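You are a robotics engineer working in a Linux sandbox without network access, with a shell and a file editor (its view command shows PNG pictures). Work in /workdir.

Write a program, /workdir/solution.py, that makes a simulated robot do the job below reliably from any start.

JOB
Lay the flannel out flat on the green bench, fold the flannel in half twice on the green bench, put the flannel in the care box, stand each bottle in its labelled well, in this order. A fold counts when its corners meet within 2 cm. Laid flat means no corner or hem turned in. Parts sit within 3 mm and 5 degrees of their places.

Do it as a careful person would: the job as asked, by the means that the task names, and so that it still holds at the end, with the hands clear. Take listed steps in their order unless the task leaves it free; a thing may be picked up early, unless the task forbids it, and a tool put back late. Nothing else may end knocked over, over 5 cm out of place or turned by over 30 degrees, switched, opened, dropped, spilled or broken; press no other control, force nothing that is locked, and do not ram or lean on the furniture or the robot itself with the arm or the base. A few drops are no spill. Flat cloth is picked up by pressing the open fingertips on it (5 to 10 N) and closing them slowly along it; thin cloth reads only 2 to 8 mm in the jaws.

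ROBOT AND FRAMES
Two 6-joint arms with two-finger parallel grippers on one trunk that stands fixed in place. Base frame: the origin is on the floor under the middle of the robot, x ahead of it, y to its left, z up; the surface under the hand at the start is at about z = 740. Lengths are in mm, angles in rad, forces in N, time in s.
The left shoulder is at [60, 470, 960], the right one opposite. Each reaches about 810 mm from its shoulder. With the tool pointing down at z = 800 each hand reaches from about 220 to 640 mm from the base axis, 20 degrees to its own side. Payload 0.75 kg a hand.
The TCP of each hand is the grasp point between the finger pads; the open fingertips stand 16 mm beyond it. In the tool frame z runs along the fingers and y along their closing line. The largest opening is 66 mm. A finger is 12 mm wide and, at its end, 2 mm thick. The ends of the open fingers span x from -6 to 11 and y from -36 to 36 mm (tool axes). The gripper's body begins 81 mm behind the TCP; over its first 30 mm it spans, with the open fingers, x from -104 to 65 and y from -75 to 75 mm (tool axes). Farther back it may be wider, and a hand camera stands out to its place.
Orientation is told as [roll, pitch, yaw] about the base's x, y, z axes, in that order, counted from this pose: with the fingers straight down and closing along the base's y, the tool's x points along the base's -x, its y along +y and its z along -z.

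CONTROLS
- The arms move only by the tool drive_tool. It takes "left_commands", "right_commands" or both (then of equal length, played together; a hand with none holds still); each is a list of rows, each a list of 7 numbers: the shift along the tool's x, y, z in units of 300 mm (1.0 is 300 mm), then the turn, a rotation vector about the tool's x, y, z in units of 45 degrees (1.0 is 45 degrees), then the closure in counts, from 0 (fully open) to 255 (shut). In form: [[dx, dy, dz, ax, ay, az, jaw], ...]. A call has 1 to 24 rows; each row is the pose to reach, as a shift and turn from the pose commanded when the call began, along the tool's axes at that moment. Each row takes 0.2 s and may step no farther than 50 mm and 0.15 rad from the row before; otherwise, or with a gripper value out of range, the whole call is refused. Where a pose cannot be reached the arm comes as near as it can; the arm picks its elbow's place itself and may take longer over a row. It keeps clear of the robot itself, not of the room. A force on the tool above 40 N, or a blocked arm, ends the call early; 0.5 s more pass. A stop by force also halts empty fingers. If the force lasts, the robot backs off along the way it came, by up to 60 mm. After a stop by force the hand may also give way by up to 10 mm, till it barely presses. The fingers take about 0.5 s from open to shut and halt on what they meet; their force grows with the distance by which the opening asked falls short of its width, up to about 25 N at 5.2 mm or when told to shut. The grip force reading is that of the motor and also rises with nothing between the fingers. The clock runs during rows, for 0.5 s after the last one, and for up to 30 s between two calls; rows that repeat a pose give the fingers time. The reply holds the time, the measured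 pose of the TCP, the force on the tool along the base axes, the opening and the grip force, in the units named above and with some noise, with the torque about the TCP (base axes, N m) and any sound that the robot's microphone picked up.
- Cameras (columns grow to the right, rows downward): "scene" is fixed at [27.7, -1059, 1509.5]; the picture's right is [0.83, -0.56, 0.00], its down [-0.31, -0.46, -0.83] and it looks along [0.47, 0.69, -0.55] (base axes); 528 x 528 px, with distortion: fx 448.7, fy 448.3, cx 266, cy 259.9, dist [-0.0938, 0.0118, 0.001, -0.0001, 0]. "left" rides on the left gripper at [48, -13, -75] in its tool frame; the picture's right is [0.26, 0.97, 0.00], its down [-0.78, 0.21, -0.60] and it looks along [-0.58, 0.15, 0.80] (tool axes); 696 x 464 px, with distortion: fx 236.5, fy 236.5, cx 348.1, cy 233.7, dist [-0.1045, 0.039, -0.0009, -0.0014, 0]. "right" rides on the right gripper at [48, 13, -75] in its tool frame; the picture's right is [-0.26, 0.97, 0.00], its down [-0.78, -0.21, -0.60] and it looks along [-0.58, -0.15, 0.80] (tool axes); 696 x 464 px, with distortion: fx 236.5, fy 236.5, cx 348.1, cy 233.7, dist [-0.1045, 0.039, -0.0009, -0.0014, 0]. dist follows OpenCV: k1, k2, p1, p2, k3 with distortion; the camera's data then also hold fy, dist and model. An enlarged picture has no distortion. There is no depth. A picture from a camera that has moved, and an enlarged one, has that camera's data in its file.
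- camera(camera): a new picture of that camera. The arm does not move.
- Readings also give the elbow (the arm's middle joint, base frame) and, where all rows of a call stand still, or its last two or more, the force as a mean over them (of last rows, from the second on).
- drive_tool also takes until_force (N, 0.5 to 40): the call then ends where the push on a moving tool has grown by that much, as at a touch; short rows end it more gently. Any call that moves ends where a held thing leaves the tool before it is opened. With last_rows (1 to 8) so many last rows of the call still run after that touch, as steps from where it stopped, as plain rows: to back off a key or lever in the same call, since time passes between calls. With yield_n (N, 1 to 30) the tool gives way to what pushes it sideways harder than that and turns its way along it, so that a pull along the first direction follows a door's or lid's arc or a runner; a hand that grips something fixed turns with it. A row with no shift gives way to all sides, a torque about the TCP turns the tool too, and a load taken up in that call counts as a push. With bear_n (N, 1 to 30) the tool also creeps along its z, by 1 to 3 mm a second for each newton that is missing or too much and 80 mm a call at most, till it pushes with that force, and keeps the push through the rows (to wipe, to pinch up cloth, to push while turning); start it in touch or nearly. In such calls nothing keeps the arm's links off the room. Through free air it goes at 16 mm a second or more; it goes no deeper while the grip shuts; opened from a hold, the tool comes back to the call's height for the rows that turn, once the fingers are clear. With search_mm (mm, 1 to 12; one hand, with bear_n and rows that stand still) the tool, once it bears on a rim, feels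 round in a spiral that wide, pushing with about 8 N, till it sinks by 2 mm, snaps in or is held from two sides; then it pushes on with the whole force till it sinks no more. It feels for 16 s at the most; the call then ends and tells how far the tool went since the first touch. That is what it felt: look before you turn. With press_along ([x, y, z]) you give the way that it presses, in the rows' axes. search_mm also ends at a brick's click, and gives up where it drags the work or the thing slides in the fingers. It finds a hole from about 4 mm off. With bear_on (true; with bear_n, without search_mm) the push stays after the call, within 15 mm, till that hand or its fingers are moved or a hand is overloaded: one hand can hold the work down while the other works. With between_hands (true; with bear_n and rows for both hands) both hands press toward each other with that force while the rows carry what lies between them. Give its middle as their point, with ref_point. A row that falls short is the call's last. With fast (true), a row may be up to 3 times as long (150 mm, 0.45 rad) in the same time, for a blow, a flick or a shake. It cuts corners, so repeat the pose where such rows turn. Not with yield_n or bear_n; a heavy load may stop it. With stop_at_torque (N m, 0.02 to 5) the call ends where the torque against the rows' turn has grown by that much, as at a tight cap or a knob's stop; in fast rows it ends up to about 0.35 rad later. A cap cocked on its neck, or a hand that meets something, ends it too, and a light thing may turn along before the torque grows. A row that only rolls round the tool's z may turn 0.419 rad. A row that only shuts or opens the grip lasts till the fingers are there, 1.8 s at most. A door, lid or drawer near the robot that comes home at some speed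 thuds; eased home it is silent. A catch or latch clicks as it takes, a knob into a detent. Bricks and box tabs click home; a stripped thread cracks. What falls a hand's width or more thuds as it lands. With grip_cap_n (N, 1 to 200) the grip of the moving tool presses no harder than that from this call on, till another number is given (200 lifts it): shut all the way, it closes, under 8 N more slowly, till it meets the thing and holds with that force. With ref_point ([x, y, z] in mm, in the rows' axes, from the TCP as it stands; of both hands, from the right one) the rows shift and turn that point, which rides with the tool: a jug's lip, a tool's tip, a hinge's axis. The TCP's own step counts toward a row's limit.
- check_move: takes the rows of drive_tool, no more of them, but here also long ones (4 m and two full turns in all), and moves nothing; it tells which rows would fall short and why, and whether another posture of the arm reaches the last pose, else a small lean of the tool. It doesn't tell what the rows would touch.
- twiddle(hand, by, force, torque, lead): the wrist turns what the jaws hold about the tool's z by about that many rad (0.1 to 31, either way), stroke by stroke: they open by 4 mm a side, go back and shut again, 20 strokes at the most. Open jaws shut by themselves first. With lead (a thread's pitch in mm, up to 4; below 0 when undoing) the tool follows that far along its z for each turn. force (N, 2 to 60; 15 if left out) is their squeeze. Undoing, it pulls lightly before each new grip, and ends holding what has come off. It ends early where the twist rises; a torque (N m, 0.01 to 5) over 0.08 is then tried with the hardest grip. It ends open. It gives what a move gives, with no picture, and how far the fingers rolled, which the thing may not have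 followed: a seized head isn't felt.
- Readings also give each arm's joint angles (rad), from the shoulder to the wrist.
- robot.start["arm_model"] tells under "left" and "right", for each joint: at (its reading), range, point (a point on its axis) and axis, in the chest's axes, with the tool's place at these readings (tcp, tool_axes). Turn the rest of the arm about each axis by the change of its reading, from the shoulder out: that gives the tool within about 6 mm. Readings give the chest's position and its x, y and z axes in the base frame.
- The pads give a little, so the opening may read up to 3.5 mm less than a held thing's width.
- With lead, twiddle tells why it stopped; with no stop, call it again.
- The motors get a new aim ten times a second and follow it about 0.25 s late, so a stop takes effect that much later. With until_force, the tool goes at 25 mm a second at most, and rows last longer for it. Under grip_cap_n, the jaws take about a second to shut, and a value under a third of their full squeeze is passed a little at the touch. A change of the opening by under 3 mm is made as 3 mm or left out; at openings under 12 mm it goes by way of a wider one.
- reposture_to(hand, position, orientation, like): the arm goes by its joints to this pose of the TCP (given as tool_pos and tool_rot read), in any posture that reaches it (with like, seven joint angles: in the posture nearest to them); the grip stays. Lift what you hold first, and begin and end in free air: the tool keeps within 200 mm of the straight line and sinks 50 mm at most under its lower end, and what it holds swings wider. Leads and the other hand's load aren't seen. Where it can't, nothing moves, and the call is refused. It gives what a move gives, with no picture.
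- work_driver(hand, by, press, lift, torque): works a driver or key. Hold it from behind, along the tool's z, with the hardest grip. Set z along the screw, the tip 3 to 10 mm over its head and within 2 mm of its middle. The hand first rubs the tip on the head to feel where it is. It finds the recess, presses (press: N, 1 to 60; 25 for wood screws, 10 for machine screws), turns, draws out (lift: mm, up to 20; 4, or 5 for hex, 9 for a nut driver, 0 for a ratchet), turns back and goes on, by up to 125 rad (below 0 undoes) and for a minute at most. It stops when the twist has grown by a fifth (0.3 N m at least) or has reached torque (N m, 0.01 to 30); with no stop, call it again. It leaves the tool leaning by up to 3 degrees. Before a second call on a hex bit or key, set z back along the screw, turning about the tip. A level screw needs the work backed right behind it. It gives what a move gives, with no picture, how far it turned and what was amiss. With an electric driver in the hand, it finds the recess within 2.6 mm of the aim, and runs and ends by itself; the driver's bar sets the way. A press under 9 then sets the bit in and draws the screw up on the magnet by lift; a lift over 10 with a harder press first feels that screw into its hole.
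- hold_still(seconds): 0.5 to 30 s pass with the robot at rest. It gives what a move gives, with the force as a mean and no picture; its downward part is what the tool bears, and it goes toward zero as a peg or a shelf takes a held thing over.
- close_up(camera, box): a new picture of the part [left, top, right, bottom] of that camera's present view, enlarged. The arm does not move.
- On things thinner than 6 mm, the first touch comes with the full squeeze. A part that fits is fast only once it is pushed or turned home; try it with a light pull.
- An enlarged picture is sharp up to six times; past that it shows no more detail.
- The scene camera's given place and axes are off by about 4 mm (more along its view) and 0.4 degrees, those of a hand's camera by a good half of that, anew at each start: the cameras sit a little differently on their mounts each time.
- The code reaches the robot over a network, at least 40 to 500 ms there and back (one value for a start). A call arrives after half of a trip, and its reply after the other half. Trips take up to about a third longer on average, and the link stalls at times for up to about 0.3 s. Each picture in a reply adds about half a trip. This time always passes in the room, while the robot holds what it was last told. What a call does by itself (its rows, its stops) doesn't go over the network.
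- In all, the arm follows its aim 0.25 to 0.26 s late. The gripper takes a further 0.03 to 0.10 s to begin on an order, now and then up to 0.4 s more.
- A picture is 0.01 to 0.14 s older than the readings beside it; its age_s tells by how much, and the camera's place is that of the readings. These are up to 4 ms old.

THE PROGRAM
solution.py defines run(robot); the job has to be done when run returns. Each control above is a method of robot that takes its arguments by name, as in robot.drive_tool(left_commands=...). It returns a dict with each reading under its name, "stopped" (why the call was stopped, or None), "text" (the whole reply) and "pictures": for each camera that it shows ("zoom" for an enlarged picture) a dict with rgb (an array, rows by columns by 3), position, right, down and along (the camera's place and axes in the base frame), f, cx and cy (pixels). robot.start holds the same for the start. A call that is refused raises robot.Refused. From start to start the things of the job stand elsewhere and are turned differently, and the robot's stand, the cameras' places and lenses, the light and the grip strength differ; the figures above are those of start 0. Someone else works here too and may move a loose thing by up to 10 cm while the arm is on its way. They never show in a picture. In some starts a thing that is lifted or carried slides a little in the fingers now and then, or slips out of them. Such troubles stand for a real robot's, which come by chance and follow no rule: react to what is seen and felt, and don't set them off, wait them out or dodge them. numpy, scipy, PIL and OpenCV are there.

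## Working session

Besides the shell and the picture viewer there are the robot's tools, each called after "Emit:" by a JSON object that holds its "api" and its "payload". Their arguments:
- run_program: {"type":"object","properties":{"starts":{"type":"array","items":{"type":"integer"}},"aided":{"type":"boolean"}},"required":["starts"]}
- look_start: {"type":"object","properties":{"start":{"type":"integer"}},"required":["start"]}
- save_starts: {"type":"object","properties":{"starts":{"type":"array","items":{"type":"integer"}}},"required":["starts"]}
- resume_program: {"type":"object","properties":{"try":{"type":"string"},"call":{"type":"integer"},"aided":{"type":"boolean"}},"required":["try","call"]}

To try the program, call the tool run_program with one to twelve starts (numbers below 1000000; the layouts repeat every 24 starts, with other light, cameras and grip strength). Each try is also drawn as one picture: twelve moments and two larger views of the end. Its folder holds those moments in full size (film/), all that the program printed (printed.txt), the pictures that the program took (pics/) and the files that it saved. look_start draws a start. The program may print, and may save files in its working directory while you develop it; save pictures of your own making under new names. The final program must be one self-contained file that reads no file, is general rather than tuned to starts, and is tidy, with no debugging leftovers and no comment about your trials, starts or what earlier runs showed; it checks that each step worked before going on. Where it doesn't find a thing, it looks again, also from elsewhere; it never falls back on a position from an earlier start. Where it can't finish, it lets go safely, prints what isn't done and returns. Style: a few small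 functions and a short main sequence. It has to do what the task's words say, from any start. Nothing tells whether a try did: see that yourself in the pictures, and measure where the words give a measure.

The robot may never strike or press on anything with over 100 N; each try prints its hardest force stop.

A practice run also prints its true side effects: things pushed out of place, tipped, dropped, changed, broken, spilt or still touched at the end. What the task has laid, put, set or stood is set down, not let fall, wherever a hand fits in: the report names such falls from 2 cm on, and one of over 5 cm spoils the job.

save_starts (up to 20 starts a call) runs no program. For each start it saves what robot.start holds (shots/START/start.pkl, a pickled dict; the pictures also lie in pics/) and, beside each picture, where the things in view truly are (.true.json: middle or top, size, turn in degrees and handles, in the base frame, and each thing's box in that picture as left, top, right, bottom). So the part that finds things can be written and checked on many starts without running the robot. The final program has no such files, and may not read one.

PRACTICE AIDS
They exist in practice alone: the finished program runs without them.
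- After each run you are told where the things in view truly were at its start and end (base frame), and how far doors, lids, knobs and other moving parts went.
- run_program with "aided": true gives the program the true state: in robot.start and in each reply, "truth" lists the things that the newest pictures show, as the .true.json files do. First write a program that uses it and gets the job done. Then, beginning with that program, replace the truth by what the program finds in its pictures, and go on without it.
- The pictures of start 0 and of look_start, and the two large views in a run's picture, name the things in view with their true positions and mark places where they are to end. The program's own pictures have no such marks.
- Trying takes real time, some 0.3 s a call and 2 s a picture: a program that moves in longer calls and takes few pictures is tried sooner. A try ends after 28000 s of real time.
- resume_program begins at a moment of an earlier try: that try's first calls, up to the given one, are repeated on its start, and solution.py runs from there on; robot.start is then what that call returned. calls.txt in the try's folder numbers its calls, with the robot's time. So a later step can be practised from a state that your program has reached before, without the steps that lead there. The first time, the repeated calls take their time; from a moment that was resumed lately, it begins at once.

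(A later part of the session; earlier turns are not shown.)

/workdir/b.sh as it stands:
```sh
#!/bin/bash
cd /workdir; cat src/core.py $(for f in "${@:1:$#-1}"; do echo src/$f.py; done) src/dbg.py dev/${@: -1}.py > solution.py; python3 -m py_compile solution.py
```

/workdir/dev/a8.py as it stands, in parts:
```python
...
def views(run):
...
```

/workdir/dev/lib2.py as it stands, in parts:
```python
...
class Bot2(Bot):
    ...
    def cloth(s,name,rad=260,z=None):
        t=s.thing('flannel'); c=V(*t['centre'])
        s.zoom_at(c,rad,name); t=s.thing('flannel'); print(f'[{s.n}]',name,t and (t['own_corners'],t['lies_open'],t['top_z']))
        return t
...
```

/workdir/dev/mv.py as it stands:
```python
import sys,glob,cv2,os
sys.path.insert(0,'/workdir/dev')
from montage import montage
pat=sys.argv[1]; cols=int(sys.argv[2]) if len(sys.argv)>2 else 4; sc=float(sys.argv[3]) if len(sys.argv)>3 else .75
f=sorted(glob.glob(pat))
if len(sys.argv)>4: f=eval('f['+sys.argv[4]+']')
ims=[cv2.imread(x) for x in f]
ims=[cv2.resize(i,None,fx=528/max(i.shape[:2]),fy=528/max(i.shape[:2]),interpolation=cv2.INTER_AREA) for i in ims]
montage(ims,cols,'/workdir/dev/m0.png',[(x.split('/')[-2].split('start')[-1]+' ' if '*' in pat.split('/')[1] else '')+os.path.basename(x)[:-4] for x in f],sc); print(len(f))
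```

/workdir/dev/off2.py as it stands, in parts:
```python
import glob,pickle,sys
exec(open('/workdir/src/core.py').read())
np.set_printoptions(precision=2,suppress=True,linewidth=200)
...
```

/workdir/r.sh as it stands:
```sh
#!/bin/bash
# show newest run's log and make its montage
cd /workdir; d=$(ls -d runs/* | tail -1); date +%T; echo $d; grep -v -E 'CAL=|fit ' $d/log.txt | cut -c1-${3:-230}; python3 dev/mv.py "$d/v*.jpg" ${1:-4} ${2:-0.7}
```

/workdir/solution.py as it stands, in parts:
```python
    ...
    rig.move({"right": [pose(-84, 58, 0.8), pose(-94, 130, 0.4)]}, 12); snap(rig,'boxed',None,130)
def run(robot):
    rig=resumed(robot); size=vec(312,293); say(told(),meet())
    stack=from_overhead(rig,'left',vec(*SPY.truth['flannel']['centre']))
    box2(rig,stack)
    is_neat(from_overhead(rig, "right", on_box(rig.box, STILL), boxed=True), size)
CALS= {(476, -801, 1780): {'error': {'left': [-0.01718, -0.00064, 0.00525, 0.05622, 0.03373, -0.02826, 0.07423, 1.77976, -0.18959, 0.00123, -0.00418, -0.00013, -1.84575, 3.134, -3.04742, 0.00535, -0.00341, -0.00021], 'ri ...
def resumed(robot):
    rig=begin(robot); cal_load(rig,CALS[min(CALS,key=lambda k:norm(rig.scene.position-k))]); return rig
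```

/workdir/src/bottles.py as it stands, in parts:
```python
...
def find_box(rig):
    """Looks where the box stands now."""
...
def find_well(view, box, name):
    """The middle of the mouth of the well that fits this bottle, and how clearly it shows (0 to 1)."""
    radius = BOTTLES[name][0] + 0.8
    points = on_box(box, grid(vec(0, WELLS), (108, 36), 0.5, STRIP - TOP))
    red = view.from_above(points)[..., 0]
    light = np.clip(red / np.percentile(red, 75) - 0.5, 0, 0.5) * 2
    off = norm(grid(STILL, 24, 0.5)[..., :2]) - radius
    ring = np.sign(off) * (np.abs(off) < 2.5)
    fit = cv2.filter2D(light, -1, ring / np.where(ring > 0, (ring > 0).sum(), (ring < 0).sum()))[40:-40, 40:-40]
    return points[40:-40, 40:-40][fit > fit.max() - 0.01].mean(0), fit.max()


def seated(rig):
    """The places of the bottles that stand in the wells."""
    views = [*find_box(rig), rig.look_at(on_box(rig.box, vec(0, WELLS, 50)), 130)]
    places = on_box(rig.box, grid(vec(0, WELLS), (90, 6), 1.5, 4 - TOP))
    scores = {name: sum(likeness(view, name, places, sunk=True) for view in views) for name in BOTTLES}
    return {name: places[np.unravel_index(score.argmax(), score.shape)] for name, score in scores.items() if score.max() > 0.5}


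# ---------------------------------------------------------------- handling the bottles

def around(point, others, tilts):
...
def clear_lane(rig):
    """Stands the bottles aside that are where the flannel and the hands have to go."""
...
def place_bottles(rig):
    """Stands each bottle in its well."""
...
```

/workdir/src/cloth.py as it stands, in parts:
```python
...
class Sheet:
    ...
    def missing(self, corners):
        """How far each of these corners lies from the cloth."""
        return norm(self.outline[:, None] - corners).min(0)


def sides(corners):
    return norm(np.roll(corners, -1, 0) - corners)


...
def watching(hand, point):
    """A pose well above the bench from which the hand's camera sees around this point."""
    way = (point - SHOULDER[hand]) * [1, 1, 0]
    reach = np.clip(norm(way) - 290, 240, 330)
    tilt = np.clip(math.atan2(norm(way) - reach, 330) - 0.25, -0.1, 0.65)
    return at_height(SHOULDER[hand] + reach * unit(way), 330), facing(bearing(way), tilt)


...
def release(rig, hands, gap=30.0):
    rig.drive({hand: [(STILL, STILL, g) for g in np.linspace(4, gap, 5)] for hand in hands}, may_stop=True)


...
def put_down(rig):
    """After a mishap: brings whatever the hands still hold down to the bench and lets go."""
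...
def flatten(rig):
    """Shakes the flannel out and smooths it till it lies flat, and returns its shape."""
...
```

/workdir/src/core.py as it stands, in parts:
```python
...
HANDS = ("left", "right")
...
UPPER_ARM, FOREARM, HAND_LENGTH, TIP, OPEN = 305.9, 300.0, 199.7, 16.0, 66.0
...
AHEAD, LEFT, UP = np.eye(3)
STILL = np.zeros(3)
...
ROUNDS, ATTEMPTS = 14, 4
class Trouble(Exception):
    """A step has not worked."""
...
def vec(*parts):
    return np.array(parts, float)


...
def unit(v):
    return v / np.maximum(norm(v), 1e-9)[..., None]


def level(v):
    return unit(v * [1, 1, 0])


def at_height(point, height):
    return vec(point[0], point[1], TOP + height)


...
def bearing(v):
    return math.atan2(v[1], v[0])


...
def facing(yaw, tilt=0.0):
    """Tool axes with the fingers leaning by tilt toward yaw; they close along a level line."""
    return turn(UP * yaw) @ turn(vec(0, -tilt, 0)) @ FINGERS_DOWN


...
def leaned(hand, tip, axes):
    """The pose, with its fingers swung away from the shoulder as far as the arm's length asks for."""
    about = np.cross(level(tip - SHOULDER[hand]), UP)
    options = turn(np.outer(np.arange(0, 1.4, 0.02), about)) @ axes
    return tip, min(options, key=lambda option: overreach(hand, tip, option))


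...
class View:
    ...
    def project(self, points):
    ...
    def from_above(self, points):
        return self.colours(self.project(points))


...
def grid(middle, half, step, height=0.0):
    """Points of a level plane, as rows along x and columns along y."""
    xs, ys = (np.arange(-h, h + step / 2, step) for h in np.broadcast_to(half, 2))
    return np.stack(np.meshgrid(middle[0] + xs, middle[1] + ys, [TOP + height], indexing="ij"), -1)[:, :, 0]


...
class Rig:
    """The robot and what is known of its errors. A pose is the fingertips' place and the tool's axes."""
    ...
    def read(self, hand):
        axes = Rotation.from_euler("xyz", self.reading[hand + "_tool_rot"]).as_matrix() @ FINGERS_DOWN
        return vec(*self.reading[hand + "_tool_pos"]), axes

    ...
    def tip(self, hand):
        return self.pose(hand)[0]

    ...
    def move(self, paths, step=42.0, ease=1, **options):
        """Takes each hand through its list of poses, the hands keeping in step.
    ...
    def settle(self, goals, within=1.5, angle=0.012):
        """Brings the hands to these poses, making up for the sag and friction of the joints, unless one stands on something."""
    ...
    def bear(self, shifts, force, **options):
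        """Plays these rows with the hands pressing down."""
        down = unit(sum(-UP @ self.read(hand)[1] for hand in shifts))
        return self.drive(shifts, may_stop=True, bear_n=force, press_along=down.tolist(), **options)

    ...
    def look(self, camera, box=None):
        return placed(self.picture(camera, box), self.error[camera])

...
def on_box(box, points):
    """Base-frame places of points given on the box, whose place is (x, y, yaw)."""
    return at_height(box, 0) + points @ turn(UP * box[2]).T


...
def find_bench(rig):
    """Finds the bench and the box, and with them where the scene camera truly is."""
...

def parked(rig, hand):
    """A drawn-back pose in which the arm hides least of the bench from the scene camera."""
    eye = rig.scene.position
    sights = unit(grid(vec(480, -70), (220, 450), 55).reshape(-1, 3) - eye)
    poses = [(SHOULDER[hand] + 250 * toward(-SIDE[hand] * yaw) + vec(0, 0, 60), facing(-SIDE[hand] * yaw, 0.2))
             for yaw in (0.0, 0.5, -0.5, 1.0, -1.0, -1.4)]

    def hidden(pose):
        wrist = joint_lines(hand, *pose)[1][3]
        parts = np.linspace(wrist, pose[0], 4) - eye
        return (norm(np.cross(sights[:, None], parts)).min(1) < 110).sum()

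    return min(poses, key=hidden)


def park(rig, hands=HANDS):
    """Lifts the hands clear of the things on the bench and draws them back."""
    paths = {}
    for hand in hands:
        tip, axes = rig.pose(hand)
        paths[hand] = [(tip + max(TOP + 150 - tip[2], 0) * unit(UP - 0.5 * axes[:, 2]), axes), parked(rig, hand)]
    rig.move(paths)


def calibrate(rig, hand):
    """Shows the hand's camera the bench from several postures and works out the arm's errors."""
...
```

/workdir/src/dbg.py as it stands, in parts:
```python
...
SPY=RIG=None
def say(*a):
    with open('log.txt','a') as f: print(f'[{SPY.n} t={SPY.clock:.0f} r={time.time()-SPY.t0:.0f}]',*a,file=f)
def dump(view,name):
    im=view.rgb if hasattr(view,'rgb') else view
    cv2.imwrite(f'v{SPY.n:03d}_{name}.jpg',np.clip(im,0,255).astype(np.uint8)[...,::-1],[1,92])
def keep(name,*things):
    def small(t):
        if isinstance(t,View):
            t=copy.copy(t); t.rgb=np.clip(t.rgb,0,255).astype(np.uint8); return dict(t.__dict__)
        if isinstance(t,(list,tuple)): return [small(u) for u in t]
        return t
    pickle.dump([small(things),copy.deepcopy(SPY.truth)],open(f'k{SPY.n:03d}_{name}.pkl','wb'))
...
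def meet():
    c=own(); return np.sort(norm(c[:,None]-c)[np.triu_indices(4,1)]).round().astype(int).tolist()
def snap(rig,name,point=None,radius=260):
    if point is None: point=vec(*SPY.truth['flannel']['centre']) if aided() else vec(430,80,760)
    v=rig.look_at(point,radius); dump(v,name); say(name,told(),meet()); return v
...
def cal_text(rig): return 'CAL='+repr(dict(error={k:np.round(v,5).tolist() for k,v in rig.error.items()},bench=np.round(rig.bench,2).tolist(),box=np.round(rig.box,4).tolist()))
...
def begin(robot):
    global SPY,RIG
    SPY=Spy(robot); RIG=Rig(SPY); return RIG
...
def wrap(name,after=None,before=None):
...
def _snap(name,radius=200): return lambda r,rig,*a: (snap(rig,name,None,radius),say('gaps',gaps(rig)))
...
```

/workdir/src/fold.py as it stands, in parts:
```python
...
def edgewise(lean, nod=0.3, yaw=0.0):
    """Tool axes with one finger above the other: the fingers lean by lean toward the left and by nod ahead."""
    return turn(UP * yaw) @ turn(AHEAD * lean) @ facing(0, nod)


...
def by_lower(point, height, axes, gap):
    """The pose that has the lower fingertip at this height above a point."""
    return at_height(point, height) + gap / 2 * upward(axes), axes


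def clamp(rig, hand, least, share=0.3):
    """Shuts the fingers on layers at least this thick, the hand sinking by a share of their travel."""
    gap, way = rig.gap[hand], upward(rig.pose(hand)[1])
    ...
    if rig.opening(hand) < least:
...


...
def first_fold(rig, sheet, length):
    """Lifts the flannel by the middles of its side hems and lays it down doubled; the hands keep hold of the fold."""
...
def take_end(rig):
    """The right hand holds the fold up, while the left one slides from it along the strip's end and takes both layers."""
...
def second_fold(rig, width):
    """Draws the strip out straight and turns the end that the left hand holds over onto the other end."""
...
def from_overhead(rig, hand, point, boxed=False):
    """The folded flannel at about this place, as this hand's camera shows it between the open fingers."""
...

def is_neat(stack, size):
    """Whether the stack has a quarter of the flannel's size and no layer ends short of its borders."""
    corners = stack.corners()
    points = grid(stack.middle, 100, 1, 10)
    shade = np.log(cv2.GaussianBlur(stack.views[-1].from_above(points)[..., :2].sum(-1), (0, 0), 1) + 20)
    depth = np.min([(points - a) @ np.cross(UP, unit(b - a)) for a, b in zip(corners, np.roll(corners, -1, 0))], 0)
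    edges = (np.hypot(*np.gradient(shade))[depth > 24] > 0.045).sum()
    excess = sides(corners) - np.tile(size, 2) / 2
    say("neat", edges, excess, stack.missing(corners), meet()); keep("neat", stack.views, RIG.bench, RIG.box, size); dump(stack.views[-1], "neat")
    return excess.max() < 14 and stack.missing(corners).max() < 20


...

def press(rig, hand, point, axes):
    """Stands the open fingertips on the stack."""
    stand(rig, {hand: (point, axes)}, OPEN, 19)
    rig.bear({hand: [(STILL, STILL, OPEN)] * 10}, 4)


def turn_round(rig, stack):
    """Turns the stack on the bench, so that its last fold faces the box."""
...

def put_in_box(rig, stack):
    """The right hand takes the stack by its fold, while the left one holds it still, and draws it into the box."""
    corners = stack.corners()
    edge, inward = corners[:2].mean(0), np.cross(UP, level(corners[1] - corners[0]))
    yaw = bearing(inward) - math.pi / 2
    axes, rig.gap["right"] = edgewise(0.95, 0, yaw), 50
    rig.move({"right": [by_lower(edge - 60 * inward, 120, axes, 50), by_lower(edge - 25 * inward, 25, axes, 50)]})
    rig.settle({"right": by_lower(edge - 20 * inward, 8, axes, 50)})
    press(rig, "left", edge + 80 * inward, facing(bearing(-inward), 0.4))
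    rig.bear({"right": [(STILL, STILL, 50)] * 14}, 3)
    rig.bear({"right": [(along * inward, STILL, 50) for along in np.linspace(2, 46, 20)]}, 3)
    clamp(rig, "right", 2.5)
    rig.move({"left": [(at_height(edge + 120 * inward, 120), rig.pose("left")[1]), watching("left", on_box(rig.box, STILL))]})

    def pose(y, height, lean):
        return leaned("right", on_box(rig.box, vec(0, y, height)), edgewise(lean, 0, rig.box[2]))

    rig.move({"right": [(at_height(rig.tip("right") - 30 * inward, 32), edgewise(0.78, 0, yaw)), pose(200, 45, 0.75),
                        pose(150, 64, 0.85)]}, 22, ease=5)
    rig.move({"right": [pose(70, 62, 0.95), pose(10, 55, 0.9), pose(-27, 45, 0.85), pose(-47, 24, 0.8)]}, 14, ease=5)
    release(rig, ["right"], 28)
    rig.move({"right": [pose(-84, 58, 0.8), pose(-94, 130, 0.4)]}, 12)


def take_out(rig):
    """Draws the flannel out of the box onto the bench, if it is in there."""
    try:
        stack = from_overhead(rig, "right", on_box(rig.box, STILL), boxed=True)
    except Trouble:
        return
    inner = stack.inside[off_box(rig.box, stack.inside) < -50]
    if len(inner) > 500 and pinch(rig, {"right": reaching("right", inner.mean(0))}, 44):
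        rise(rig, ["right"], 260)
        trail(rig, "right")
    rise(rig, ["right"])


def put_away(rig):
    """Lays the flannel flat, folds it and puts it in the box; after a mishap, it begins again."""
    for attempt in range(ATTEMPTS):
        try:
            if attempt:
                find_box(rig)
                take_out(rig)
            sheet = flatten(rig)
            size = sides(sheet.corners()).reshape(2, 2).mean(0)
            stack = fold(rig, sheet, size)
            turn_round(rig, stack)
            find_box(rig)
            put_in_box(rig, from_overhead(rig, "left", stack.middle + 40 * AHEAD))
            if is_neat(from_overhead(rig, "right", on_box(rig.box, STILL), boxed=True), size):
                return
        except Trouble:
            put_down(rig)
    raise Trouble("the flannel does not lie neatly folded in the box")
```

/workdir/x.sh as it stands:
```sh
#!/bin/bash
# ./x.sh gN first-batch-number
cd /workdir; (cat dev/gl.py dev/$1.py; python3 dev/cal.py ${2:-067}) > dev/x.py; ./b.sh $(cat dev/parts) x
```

View /workdir/dev/m0.png

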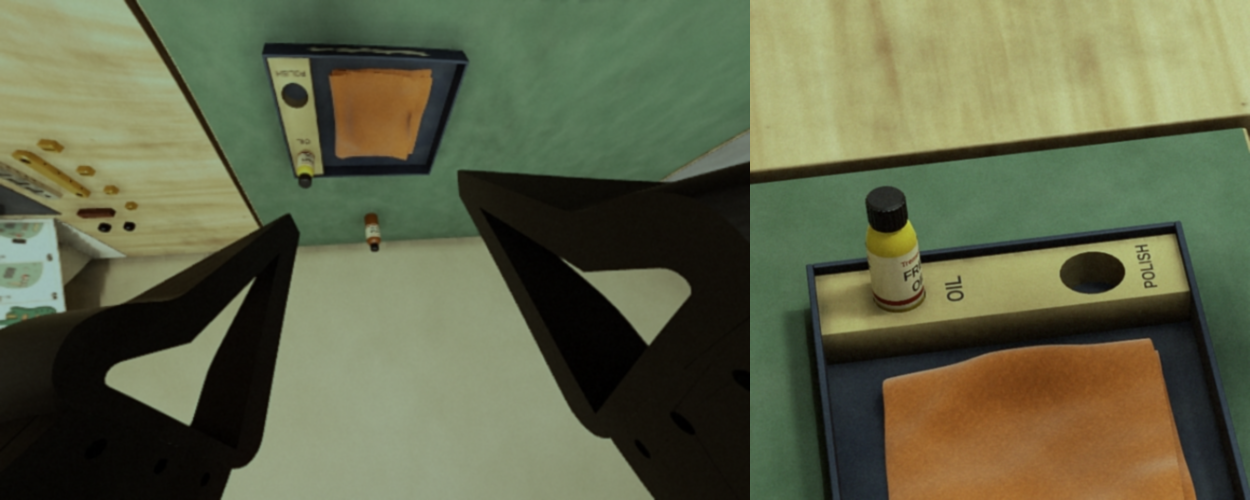

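```bash
cd /workdir; python3 - <<'E'
import re
s=open('src/bottles.py').read()
s=s.replace('''    return {name: places[np.unravel_index(score.argmax(), score.shape)] for name, score in scores.items() if score.max() > 0.5}


# ---------------------------------------------------------------- handling the bottles''','''    return {name: places[np.unravel_index(score.argmax(), score.shape)] for name, score in scores.items()
            if score.max() > 0.5 and find_well(views[0], rig.box, name)[1] < 0.42}


# ---------------------------------------------------------------- handling the bottles''')
s=s.replace("np.clip(red / np.percentile(red, 75) - 0.5, 0, 0.5) * 2","np.clip(red / (np.percentile(red, 75) + 1) - 0.5, 0, 0.5) * 2")
open('src/bottles.py','w').write(s)

s=open('src/fold.py').read()
a=s.index('def is_neat'); b=s.index('def press(')
s=s[:a]+'''def unevenness(stack, size):
    """How much the stack is larger than a quarter of the flannel, lacks of its corners and shows of hems inside them."""
    corners = stack.corners()
    points = grid(stack.middle, 100, 1, 10)
    shade = np.log(cv2.GaussianBlur(stack.views[-1].from_above(points)[..., :2].sum(-1), (0, 0), 1) + 20)
    depth = np.min([(points - a) @ np.cross(UP, unit(b - a)) for a, b in zip(corners, np.roll(corners, -1, 0))], 0)
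    hems = (np.hypot(*np.gradient(shade))[depth > 24] > 0.045).sum()
    return vec((sides(corners) - np.tile(size, 2) / 2).max(), stack.missing(corners).max(), hems)


def check_folds(stack, size):
    if (unevenness(stack, size) > [14, 20, 150]).any():
        raise Trouble("the corners of the folded flannel do not meet")


def fold(rig, sheet, size):
    """Folds the flat flannel in half twice and returns the shape of the stack."""
    first_fold(rig, sheet, size[0])
    take_end(rig)
    second_fold(rig, size[1])
    stack = from_overhead(rig, "left", rig.tip("left") + 85 * LEFT)
    check_folds(stack, size)
    return stack


'''+s[b:]
a=s.index('def put_in_box'); b=s.index('def take_out')
s=s[:a]+'''def take_fold(rig, stack):
    """The left hand puckers the stack's fold into an arch, and the right one reaches under it and takes all layers."""
    corners = stack.corners()
    edge, inward = corners[:2].mean(0), np.cross(UP, level(corners[1] - corners[0]))
    yaw = bearing(inward) - math.pi / 2
    axes, rig.gap["right"] = edgewise(0.95, 0, yaw), 50
    rig.move({"right": [by_lower(edge - 60 * inward, 120, axes, 50), by_lower(edge - 25 * inward, 25, axes, 50)]})
    rig.settle({"right": by_lower(edge - 20 * inward, 8, axes, 50)})
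    press(rig, "left", edge + 32 * inward, facing(bearing(-inward), 0.6))
    rig.bear({"left": [(STILL, STILL, gap) for gap in (62, 58, 54, 50, 46, 46, 46)]}, 5)
    rig.bear({"right": [(STILL, STILL, 50)] * 10}, 2)
    rig.bear({"right": [(along * inward, STILL, 50) for along in np.linspace(2, 42, 20)]}, 2)
    clamp(rig, "right", 2.5)
    rig.gap["left"] = OPEN
    rig.move({"left": [(at_height(edge + 120 * inward, 120), rig.pose("left")[1]), watching("left", on_box(rig.box, STILL))]})
    rig.move({"right": [(at_height(rig.tip("right") - 30 * inward, 32), edgewise(0.78, 0, yaw))]}, 22, ease=3)


def put_in_box(rig):
    """Draws the stack that the right hand holds over the box's wall and lays it down inside."""
    def pose(y, height, lean):
        return leaned("right", on_box(rig.box, vec(0, y, height)), edgewise(lean, 0, rig.box[2]))

    rig.move({"right": [pose(200, 45, 0.75), pose(150, 64, 0.85)]}, 22, ease=5)
    rig.move({"right": [pose(70, 62, 0.95), pose(10, 55, 0.9), pose(-27, 45, 0.85), pose(-47, 24, 0.8)]}, 14, ease=5)
    release(rig, ["right"], 28)
    rig.move({"right": [pose(-84, 58, 0.8), pose(-94, 130, 0.4)]}, 12)


'''+s[b:]
a=s.index('def put_away')
s=s[:a]+'''def put_away(rig):
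    """Lays the flannel flat, folds it and puts it in the box; after a mishap, it begins again."""
    for attempt in range(ATTEMPTS):
        try:
            if attempt:
                find_box(rig)
                take_out(rig)
            clear_lane(rig)
            sheet = flatten(rig)
            size = sides(sheet.corners()).reshape(2, 2).mean(0)
            stack = fold(rig, sheet, size)
            turn_round(rig, stack)
            find_box(rig)
            take_fold(rig, from_overhead(rig, "left", stack.middle + 40 * AHEAD))
            put_in_box(rig)
            return check_folds(from_overhead(rig, "right", on_box(rig.box, STILL), boxed=True), size)
        except Trouble as trouble:
            reason = trouble
            put_down(rig)
    raise Trouble(f"the flannel does not lie neatly folded in the box ({reason})")
'''
open('src/fold.py','w').write(s)

open('src/main.py','w').write('''

# ---------------------------------------------------------------- the job

def get_bearings(rig):
    """Finds the bench, the box and the arms' errors, with the hands elsewhere at each new look."""
    for choice in range(3):
        try:
            park(rig, choice=choice)
            find_bench(rig)
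            for hand in HANDS:
                calibrate(rig, hand)
            return
        except Trouble as trouble:
            reason = trouble
    raise Trouble(reason)


def run(robot):
    rig = Rig(robot)
    try:
        get_bearings(rig)
    except Trouble as trouble:
        return print("Nothing is done:", trouble)
    for step in (put_away, place_bottles, park):
        try:
            step(rig)
        except Trouble as trouble:
            print("Not done:", trouble)
''')
s=open('src/core.py').read()
s=s.replace('''def parked(rig, hand):
    """A drawn-back pose in which the arm hides least of the bench from the scene camera."""''','''def parked(rig, hand, choice=0):
    """A drawn-back pose in which the arm hides least, or next to least, of the bench from the scene camera."""''')
s=s.replace("    return min(poses, key=hidden)","    return sorted(poses, key=hidden)[choice]")
s=s.replace("def park(rig, hands=HANDS):","def park(rig, hands=HANDS, choice=0):").replace("axes), parked(rig, hand)]","axes), parked(rig, hand, choice)]")
open('src/core.py','w').write(s)

s=open('src/dbg.py').read()
s+='''wrap('unevenness',lambda r,stack,size:(say('neat',r,sides(stack.corners())-np.tile(size,2)/2,meet()),keep('neat',stack.views,RIG.bench,RIG.box,size),dump(stack.views[-1],'neat')))
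wrap('flatten',lambda r,rig: snap(rig,'FLAT'))
wrap('take_fold',_snap('taken',130))
wrap('get_bearings',lambda r,rig: say(cal_text(rig)))
'''
open('src/dbg.py','w').write(s)
open('dev/w3.py','w').write('''LIMIT=1650
class Abort(Exception): pass
def _lim(*a,**k):
    if time.time()-SPY.t0>LIMIT: raise Abort()
wrap('survey',None,_lim)
def _cl(rig,h,*a):
    if a==(2.5,): v=rig.look(h); u=v.project(rig.tip(h)).astype(int); dump(v.rgb[max(u[1]-170,0):u[1]+130,max(u[0]-200,0):u[0]+200],'in')
wrap('clamp',None,_cl)
def run(robot):
    rig=begin(robot); get_bearings(rig)
    try: put_away(rig); say('AWAY',meet())
    except (Trouble,Abort): pass
    try: place_bottles(rig); say('BOTTLES')
    except Trouble: pass
    park(rig); snap(rig,'end',on_box(rig.box,vec(0,-20,30)),190)
''')
open('dev/g46.py','w').write(open('dev/w3.py').read().split('def run')[0]+'''def run(robot):
    rig=resumed(robot); size=vec(312,293)
    take_end(rig); second_fold(rig,size[1])
    stack = from_overhead(rig, "left", rig.tip("left") + 85 * LEFT); unevenness(stack,size)
    turn_round(rig, stack); find_box(rig)
    take_fold(rig, from_overhead(rig, "left", stack.middle + 40 * AHEAD)); put_in_box(rig)
    check_folds(from_overhead(rig, "right", on_box(rig.box, STILL), boxed=True), size)
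    say(seated(rig))
''')
E
echo "cloth bottles fold main" > dev/parts
cat > f.sh <<'E'
#!/bin/bash
# the final program
cd /workdir; cat src/core.py src/cloth.py src/bottles.py src/fold.py src/main.py > solution.py; python3 -m py_compile solution.py
E
chmod +x f.sh; ./x.sh g46 082
```

```text
(no output)
```

Emit:
{"api": "resume_program", "payload": {"try": "082_start41", "call": 195, "aided": true}}

```text
start 41: the program ran to its end; ended at 457 s after 79 calls; force stops 0; side effects: none; picture: runs/093_start41/film.png
truly, at the start (base frame, mm): flannel middle [385.0, 196.0, 764.0], its own corners [[425.0, 187.0, 741.0], [365.0, 105.0, 741.0], [322.0, 176.0, 741.0], [371.0, 345.0, 755.0]], 22% lying open; green bench top [498.0, -80.0, 740.0], turned -90.0 degrees; care box top [368.0, -344.0, 744.0], turned -90.0 degrees; polish bottle middle [663.0, -259.0, 791.0], turned -25.0 degrees; oil bottle middle [545.0, -346.0, 785.0], turned -8.0 degrees; saddle middle [408.0, -880.0, 747.0], turned -95.0 degrees; height wheel middle [363.0, -945.0, 744.0], turned -90.0 degrees; saddle middle [458.0, -880.0, 747.0], turned -91.0 degrees; saddle middle [508.0, -880.0, 747.0], turned -87.0 degrees; tailpiece middle [473.0, -935.0, 747.0], turned -92.0 degrees; saddle middle [558.0, -880.0, 747.0], turned -83.0 degrees; bridge bar middle [473.0, -995.0, 745.0], turned -88.0 degrees
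truly, at the end (base frame, mm): flannel middle [373.0, -346.0, 749.0], its own corners [[309.0, -267.0, 751.0], [301.0, -273.0, 746.0], [302.0, -274.0, 745.0], [306.0, -274.0, 752.0]], 26% lying open; green bench top [498.0, -80.0, 740.0], turned -90.0 degrees; care box top [368.0, -344.0, 744.0], turned -90.0 degrees; polish bottle middle [543.0, -449.0, 791.0], turned -41.0 degrees; oil bottle middle [545.0, -346.0, 785.0], turned -8.0 degrees; blue lead middle [299.0, 650.0, 743.0]; blue plug middle [416.0, 590.0, 747.0], turned -90.0 degrees; blue plug middle [416.0, 710.0, 747.0], turned -90.0 degrees; care box middle [368.0, -370.0, 756.0], turned -90.0 degrees; white plug middle [410.0, 759.0, 746.0], turned -90.0 degrees
```

```bash
cd /workdir; ./r.sh 4 0.7 | grep -v WRIST
```

```text
23:20:04
runs/093_start41
[8 t=319 r=25] clamp right 2.0
[16 t=337 r=57] clamp left 2.2
[20 t=342 r=72] end_taken [[455, 182, 750], [454, -111, 742], [454, -110, 741], [454, 185, 748]] open 0.49 top 789.0 [1, 4, 292, 293, 295, 296]
[20 t=342 r=72] gaps [2.2, 36.2]
[31 t=368 r=129] fold2 [[439, 69, 747], [454, 79, 742], [453, 81, 741], [445, 75, 748]] open 0.27 top 759.0 [2, 9, 12, 12, 19, 19]
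[31 t=368 r=129] gaps [26.0, 66.0]
[35 t=372 r=133] neat [6.  9.1 0. ] [ 2.5  6.   5.8 -1.2] [2, 9, 12, 12, 19, 19]
[42 t=388 r=164] turned [[347, 232, 747], [333, 221, 742], [334, 219, 741], [342, 226, 748]] open 0.26 top 758.0 [2, 8, 12, 13, 18, 19]
[42 t=388 r=164] gaps [66.0, 66.0]
[45 t=390 r=166] box [ 371.8 -343.4] 0.003 [368.0, -344.0, 744.0]
[64 t=429 r=229] clamp right 3.8
[67 t=434 r=256] taken [[345, 201, 746], [334, 191, 742], [335, 189, 741], [342, 196, 748]] open 0.24 top 771.0 [2, 6, 11, 12, 15, 16]
[67 t=434 r=256] gaps [66.0, 3.2]
[72 t=450 r=310] boxed [[309, -267, 751], [301, -273, 746], [302, -274, 745], [306, -274, 752]] open 0.26 top 772.0 [2, 8, 8, 8, 11, 12]
[72 t=450 r=310] gaps [66.0, 28.2]
[75 t=454 r=313] neat [ 7.7 11.8  0. ] [-7.6  1.7  7.7  6.5] [2, 8, 8, 8, 11, 12]
[78 t=456 r=316] box [ 371.8 -343.5] 0.002 [368.0, -344.0, 744.0]
[79 t=456 r=317] seated []
[79 t=456 r=317] {}
8
```

View /workdir/dev/m0.png

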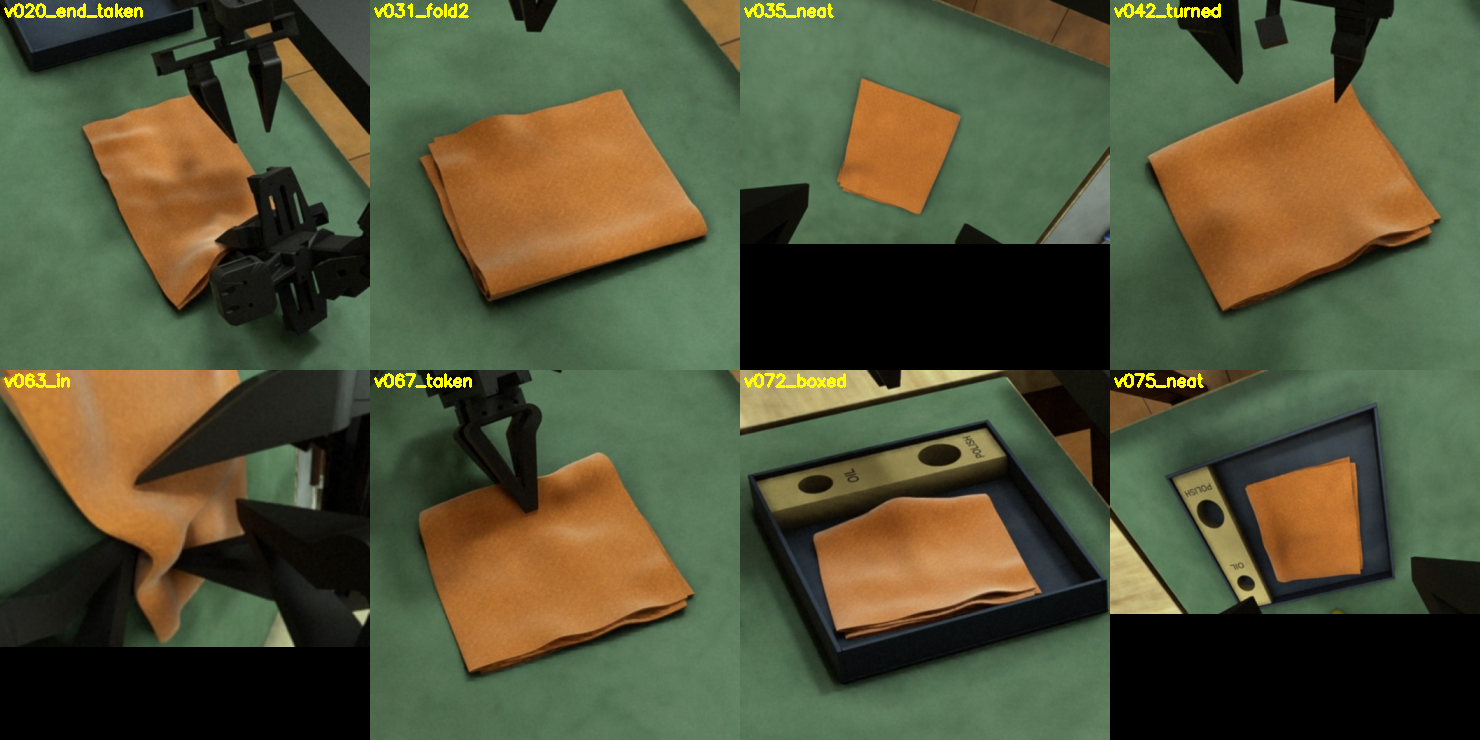

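```bash
cd /workdir; ./b.sh cloth bottles fold main w3
```

```text
(no output)
```

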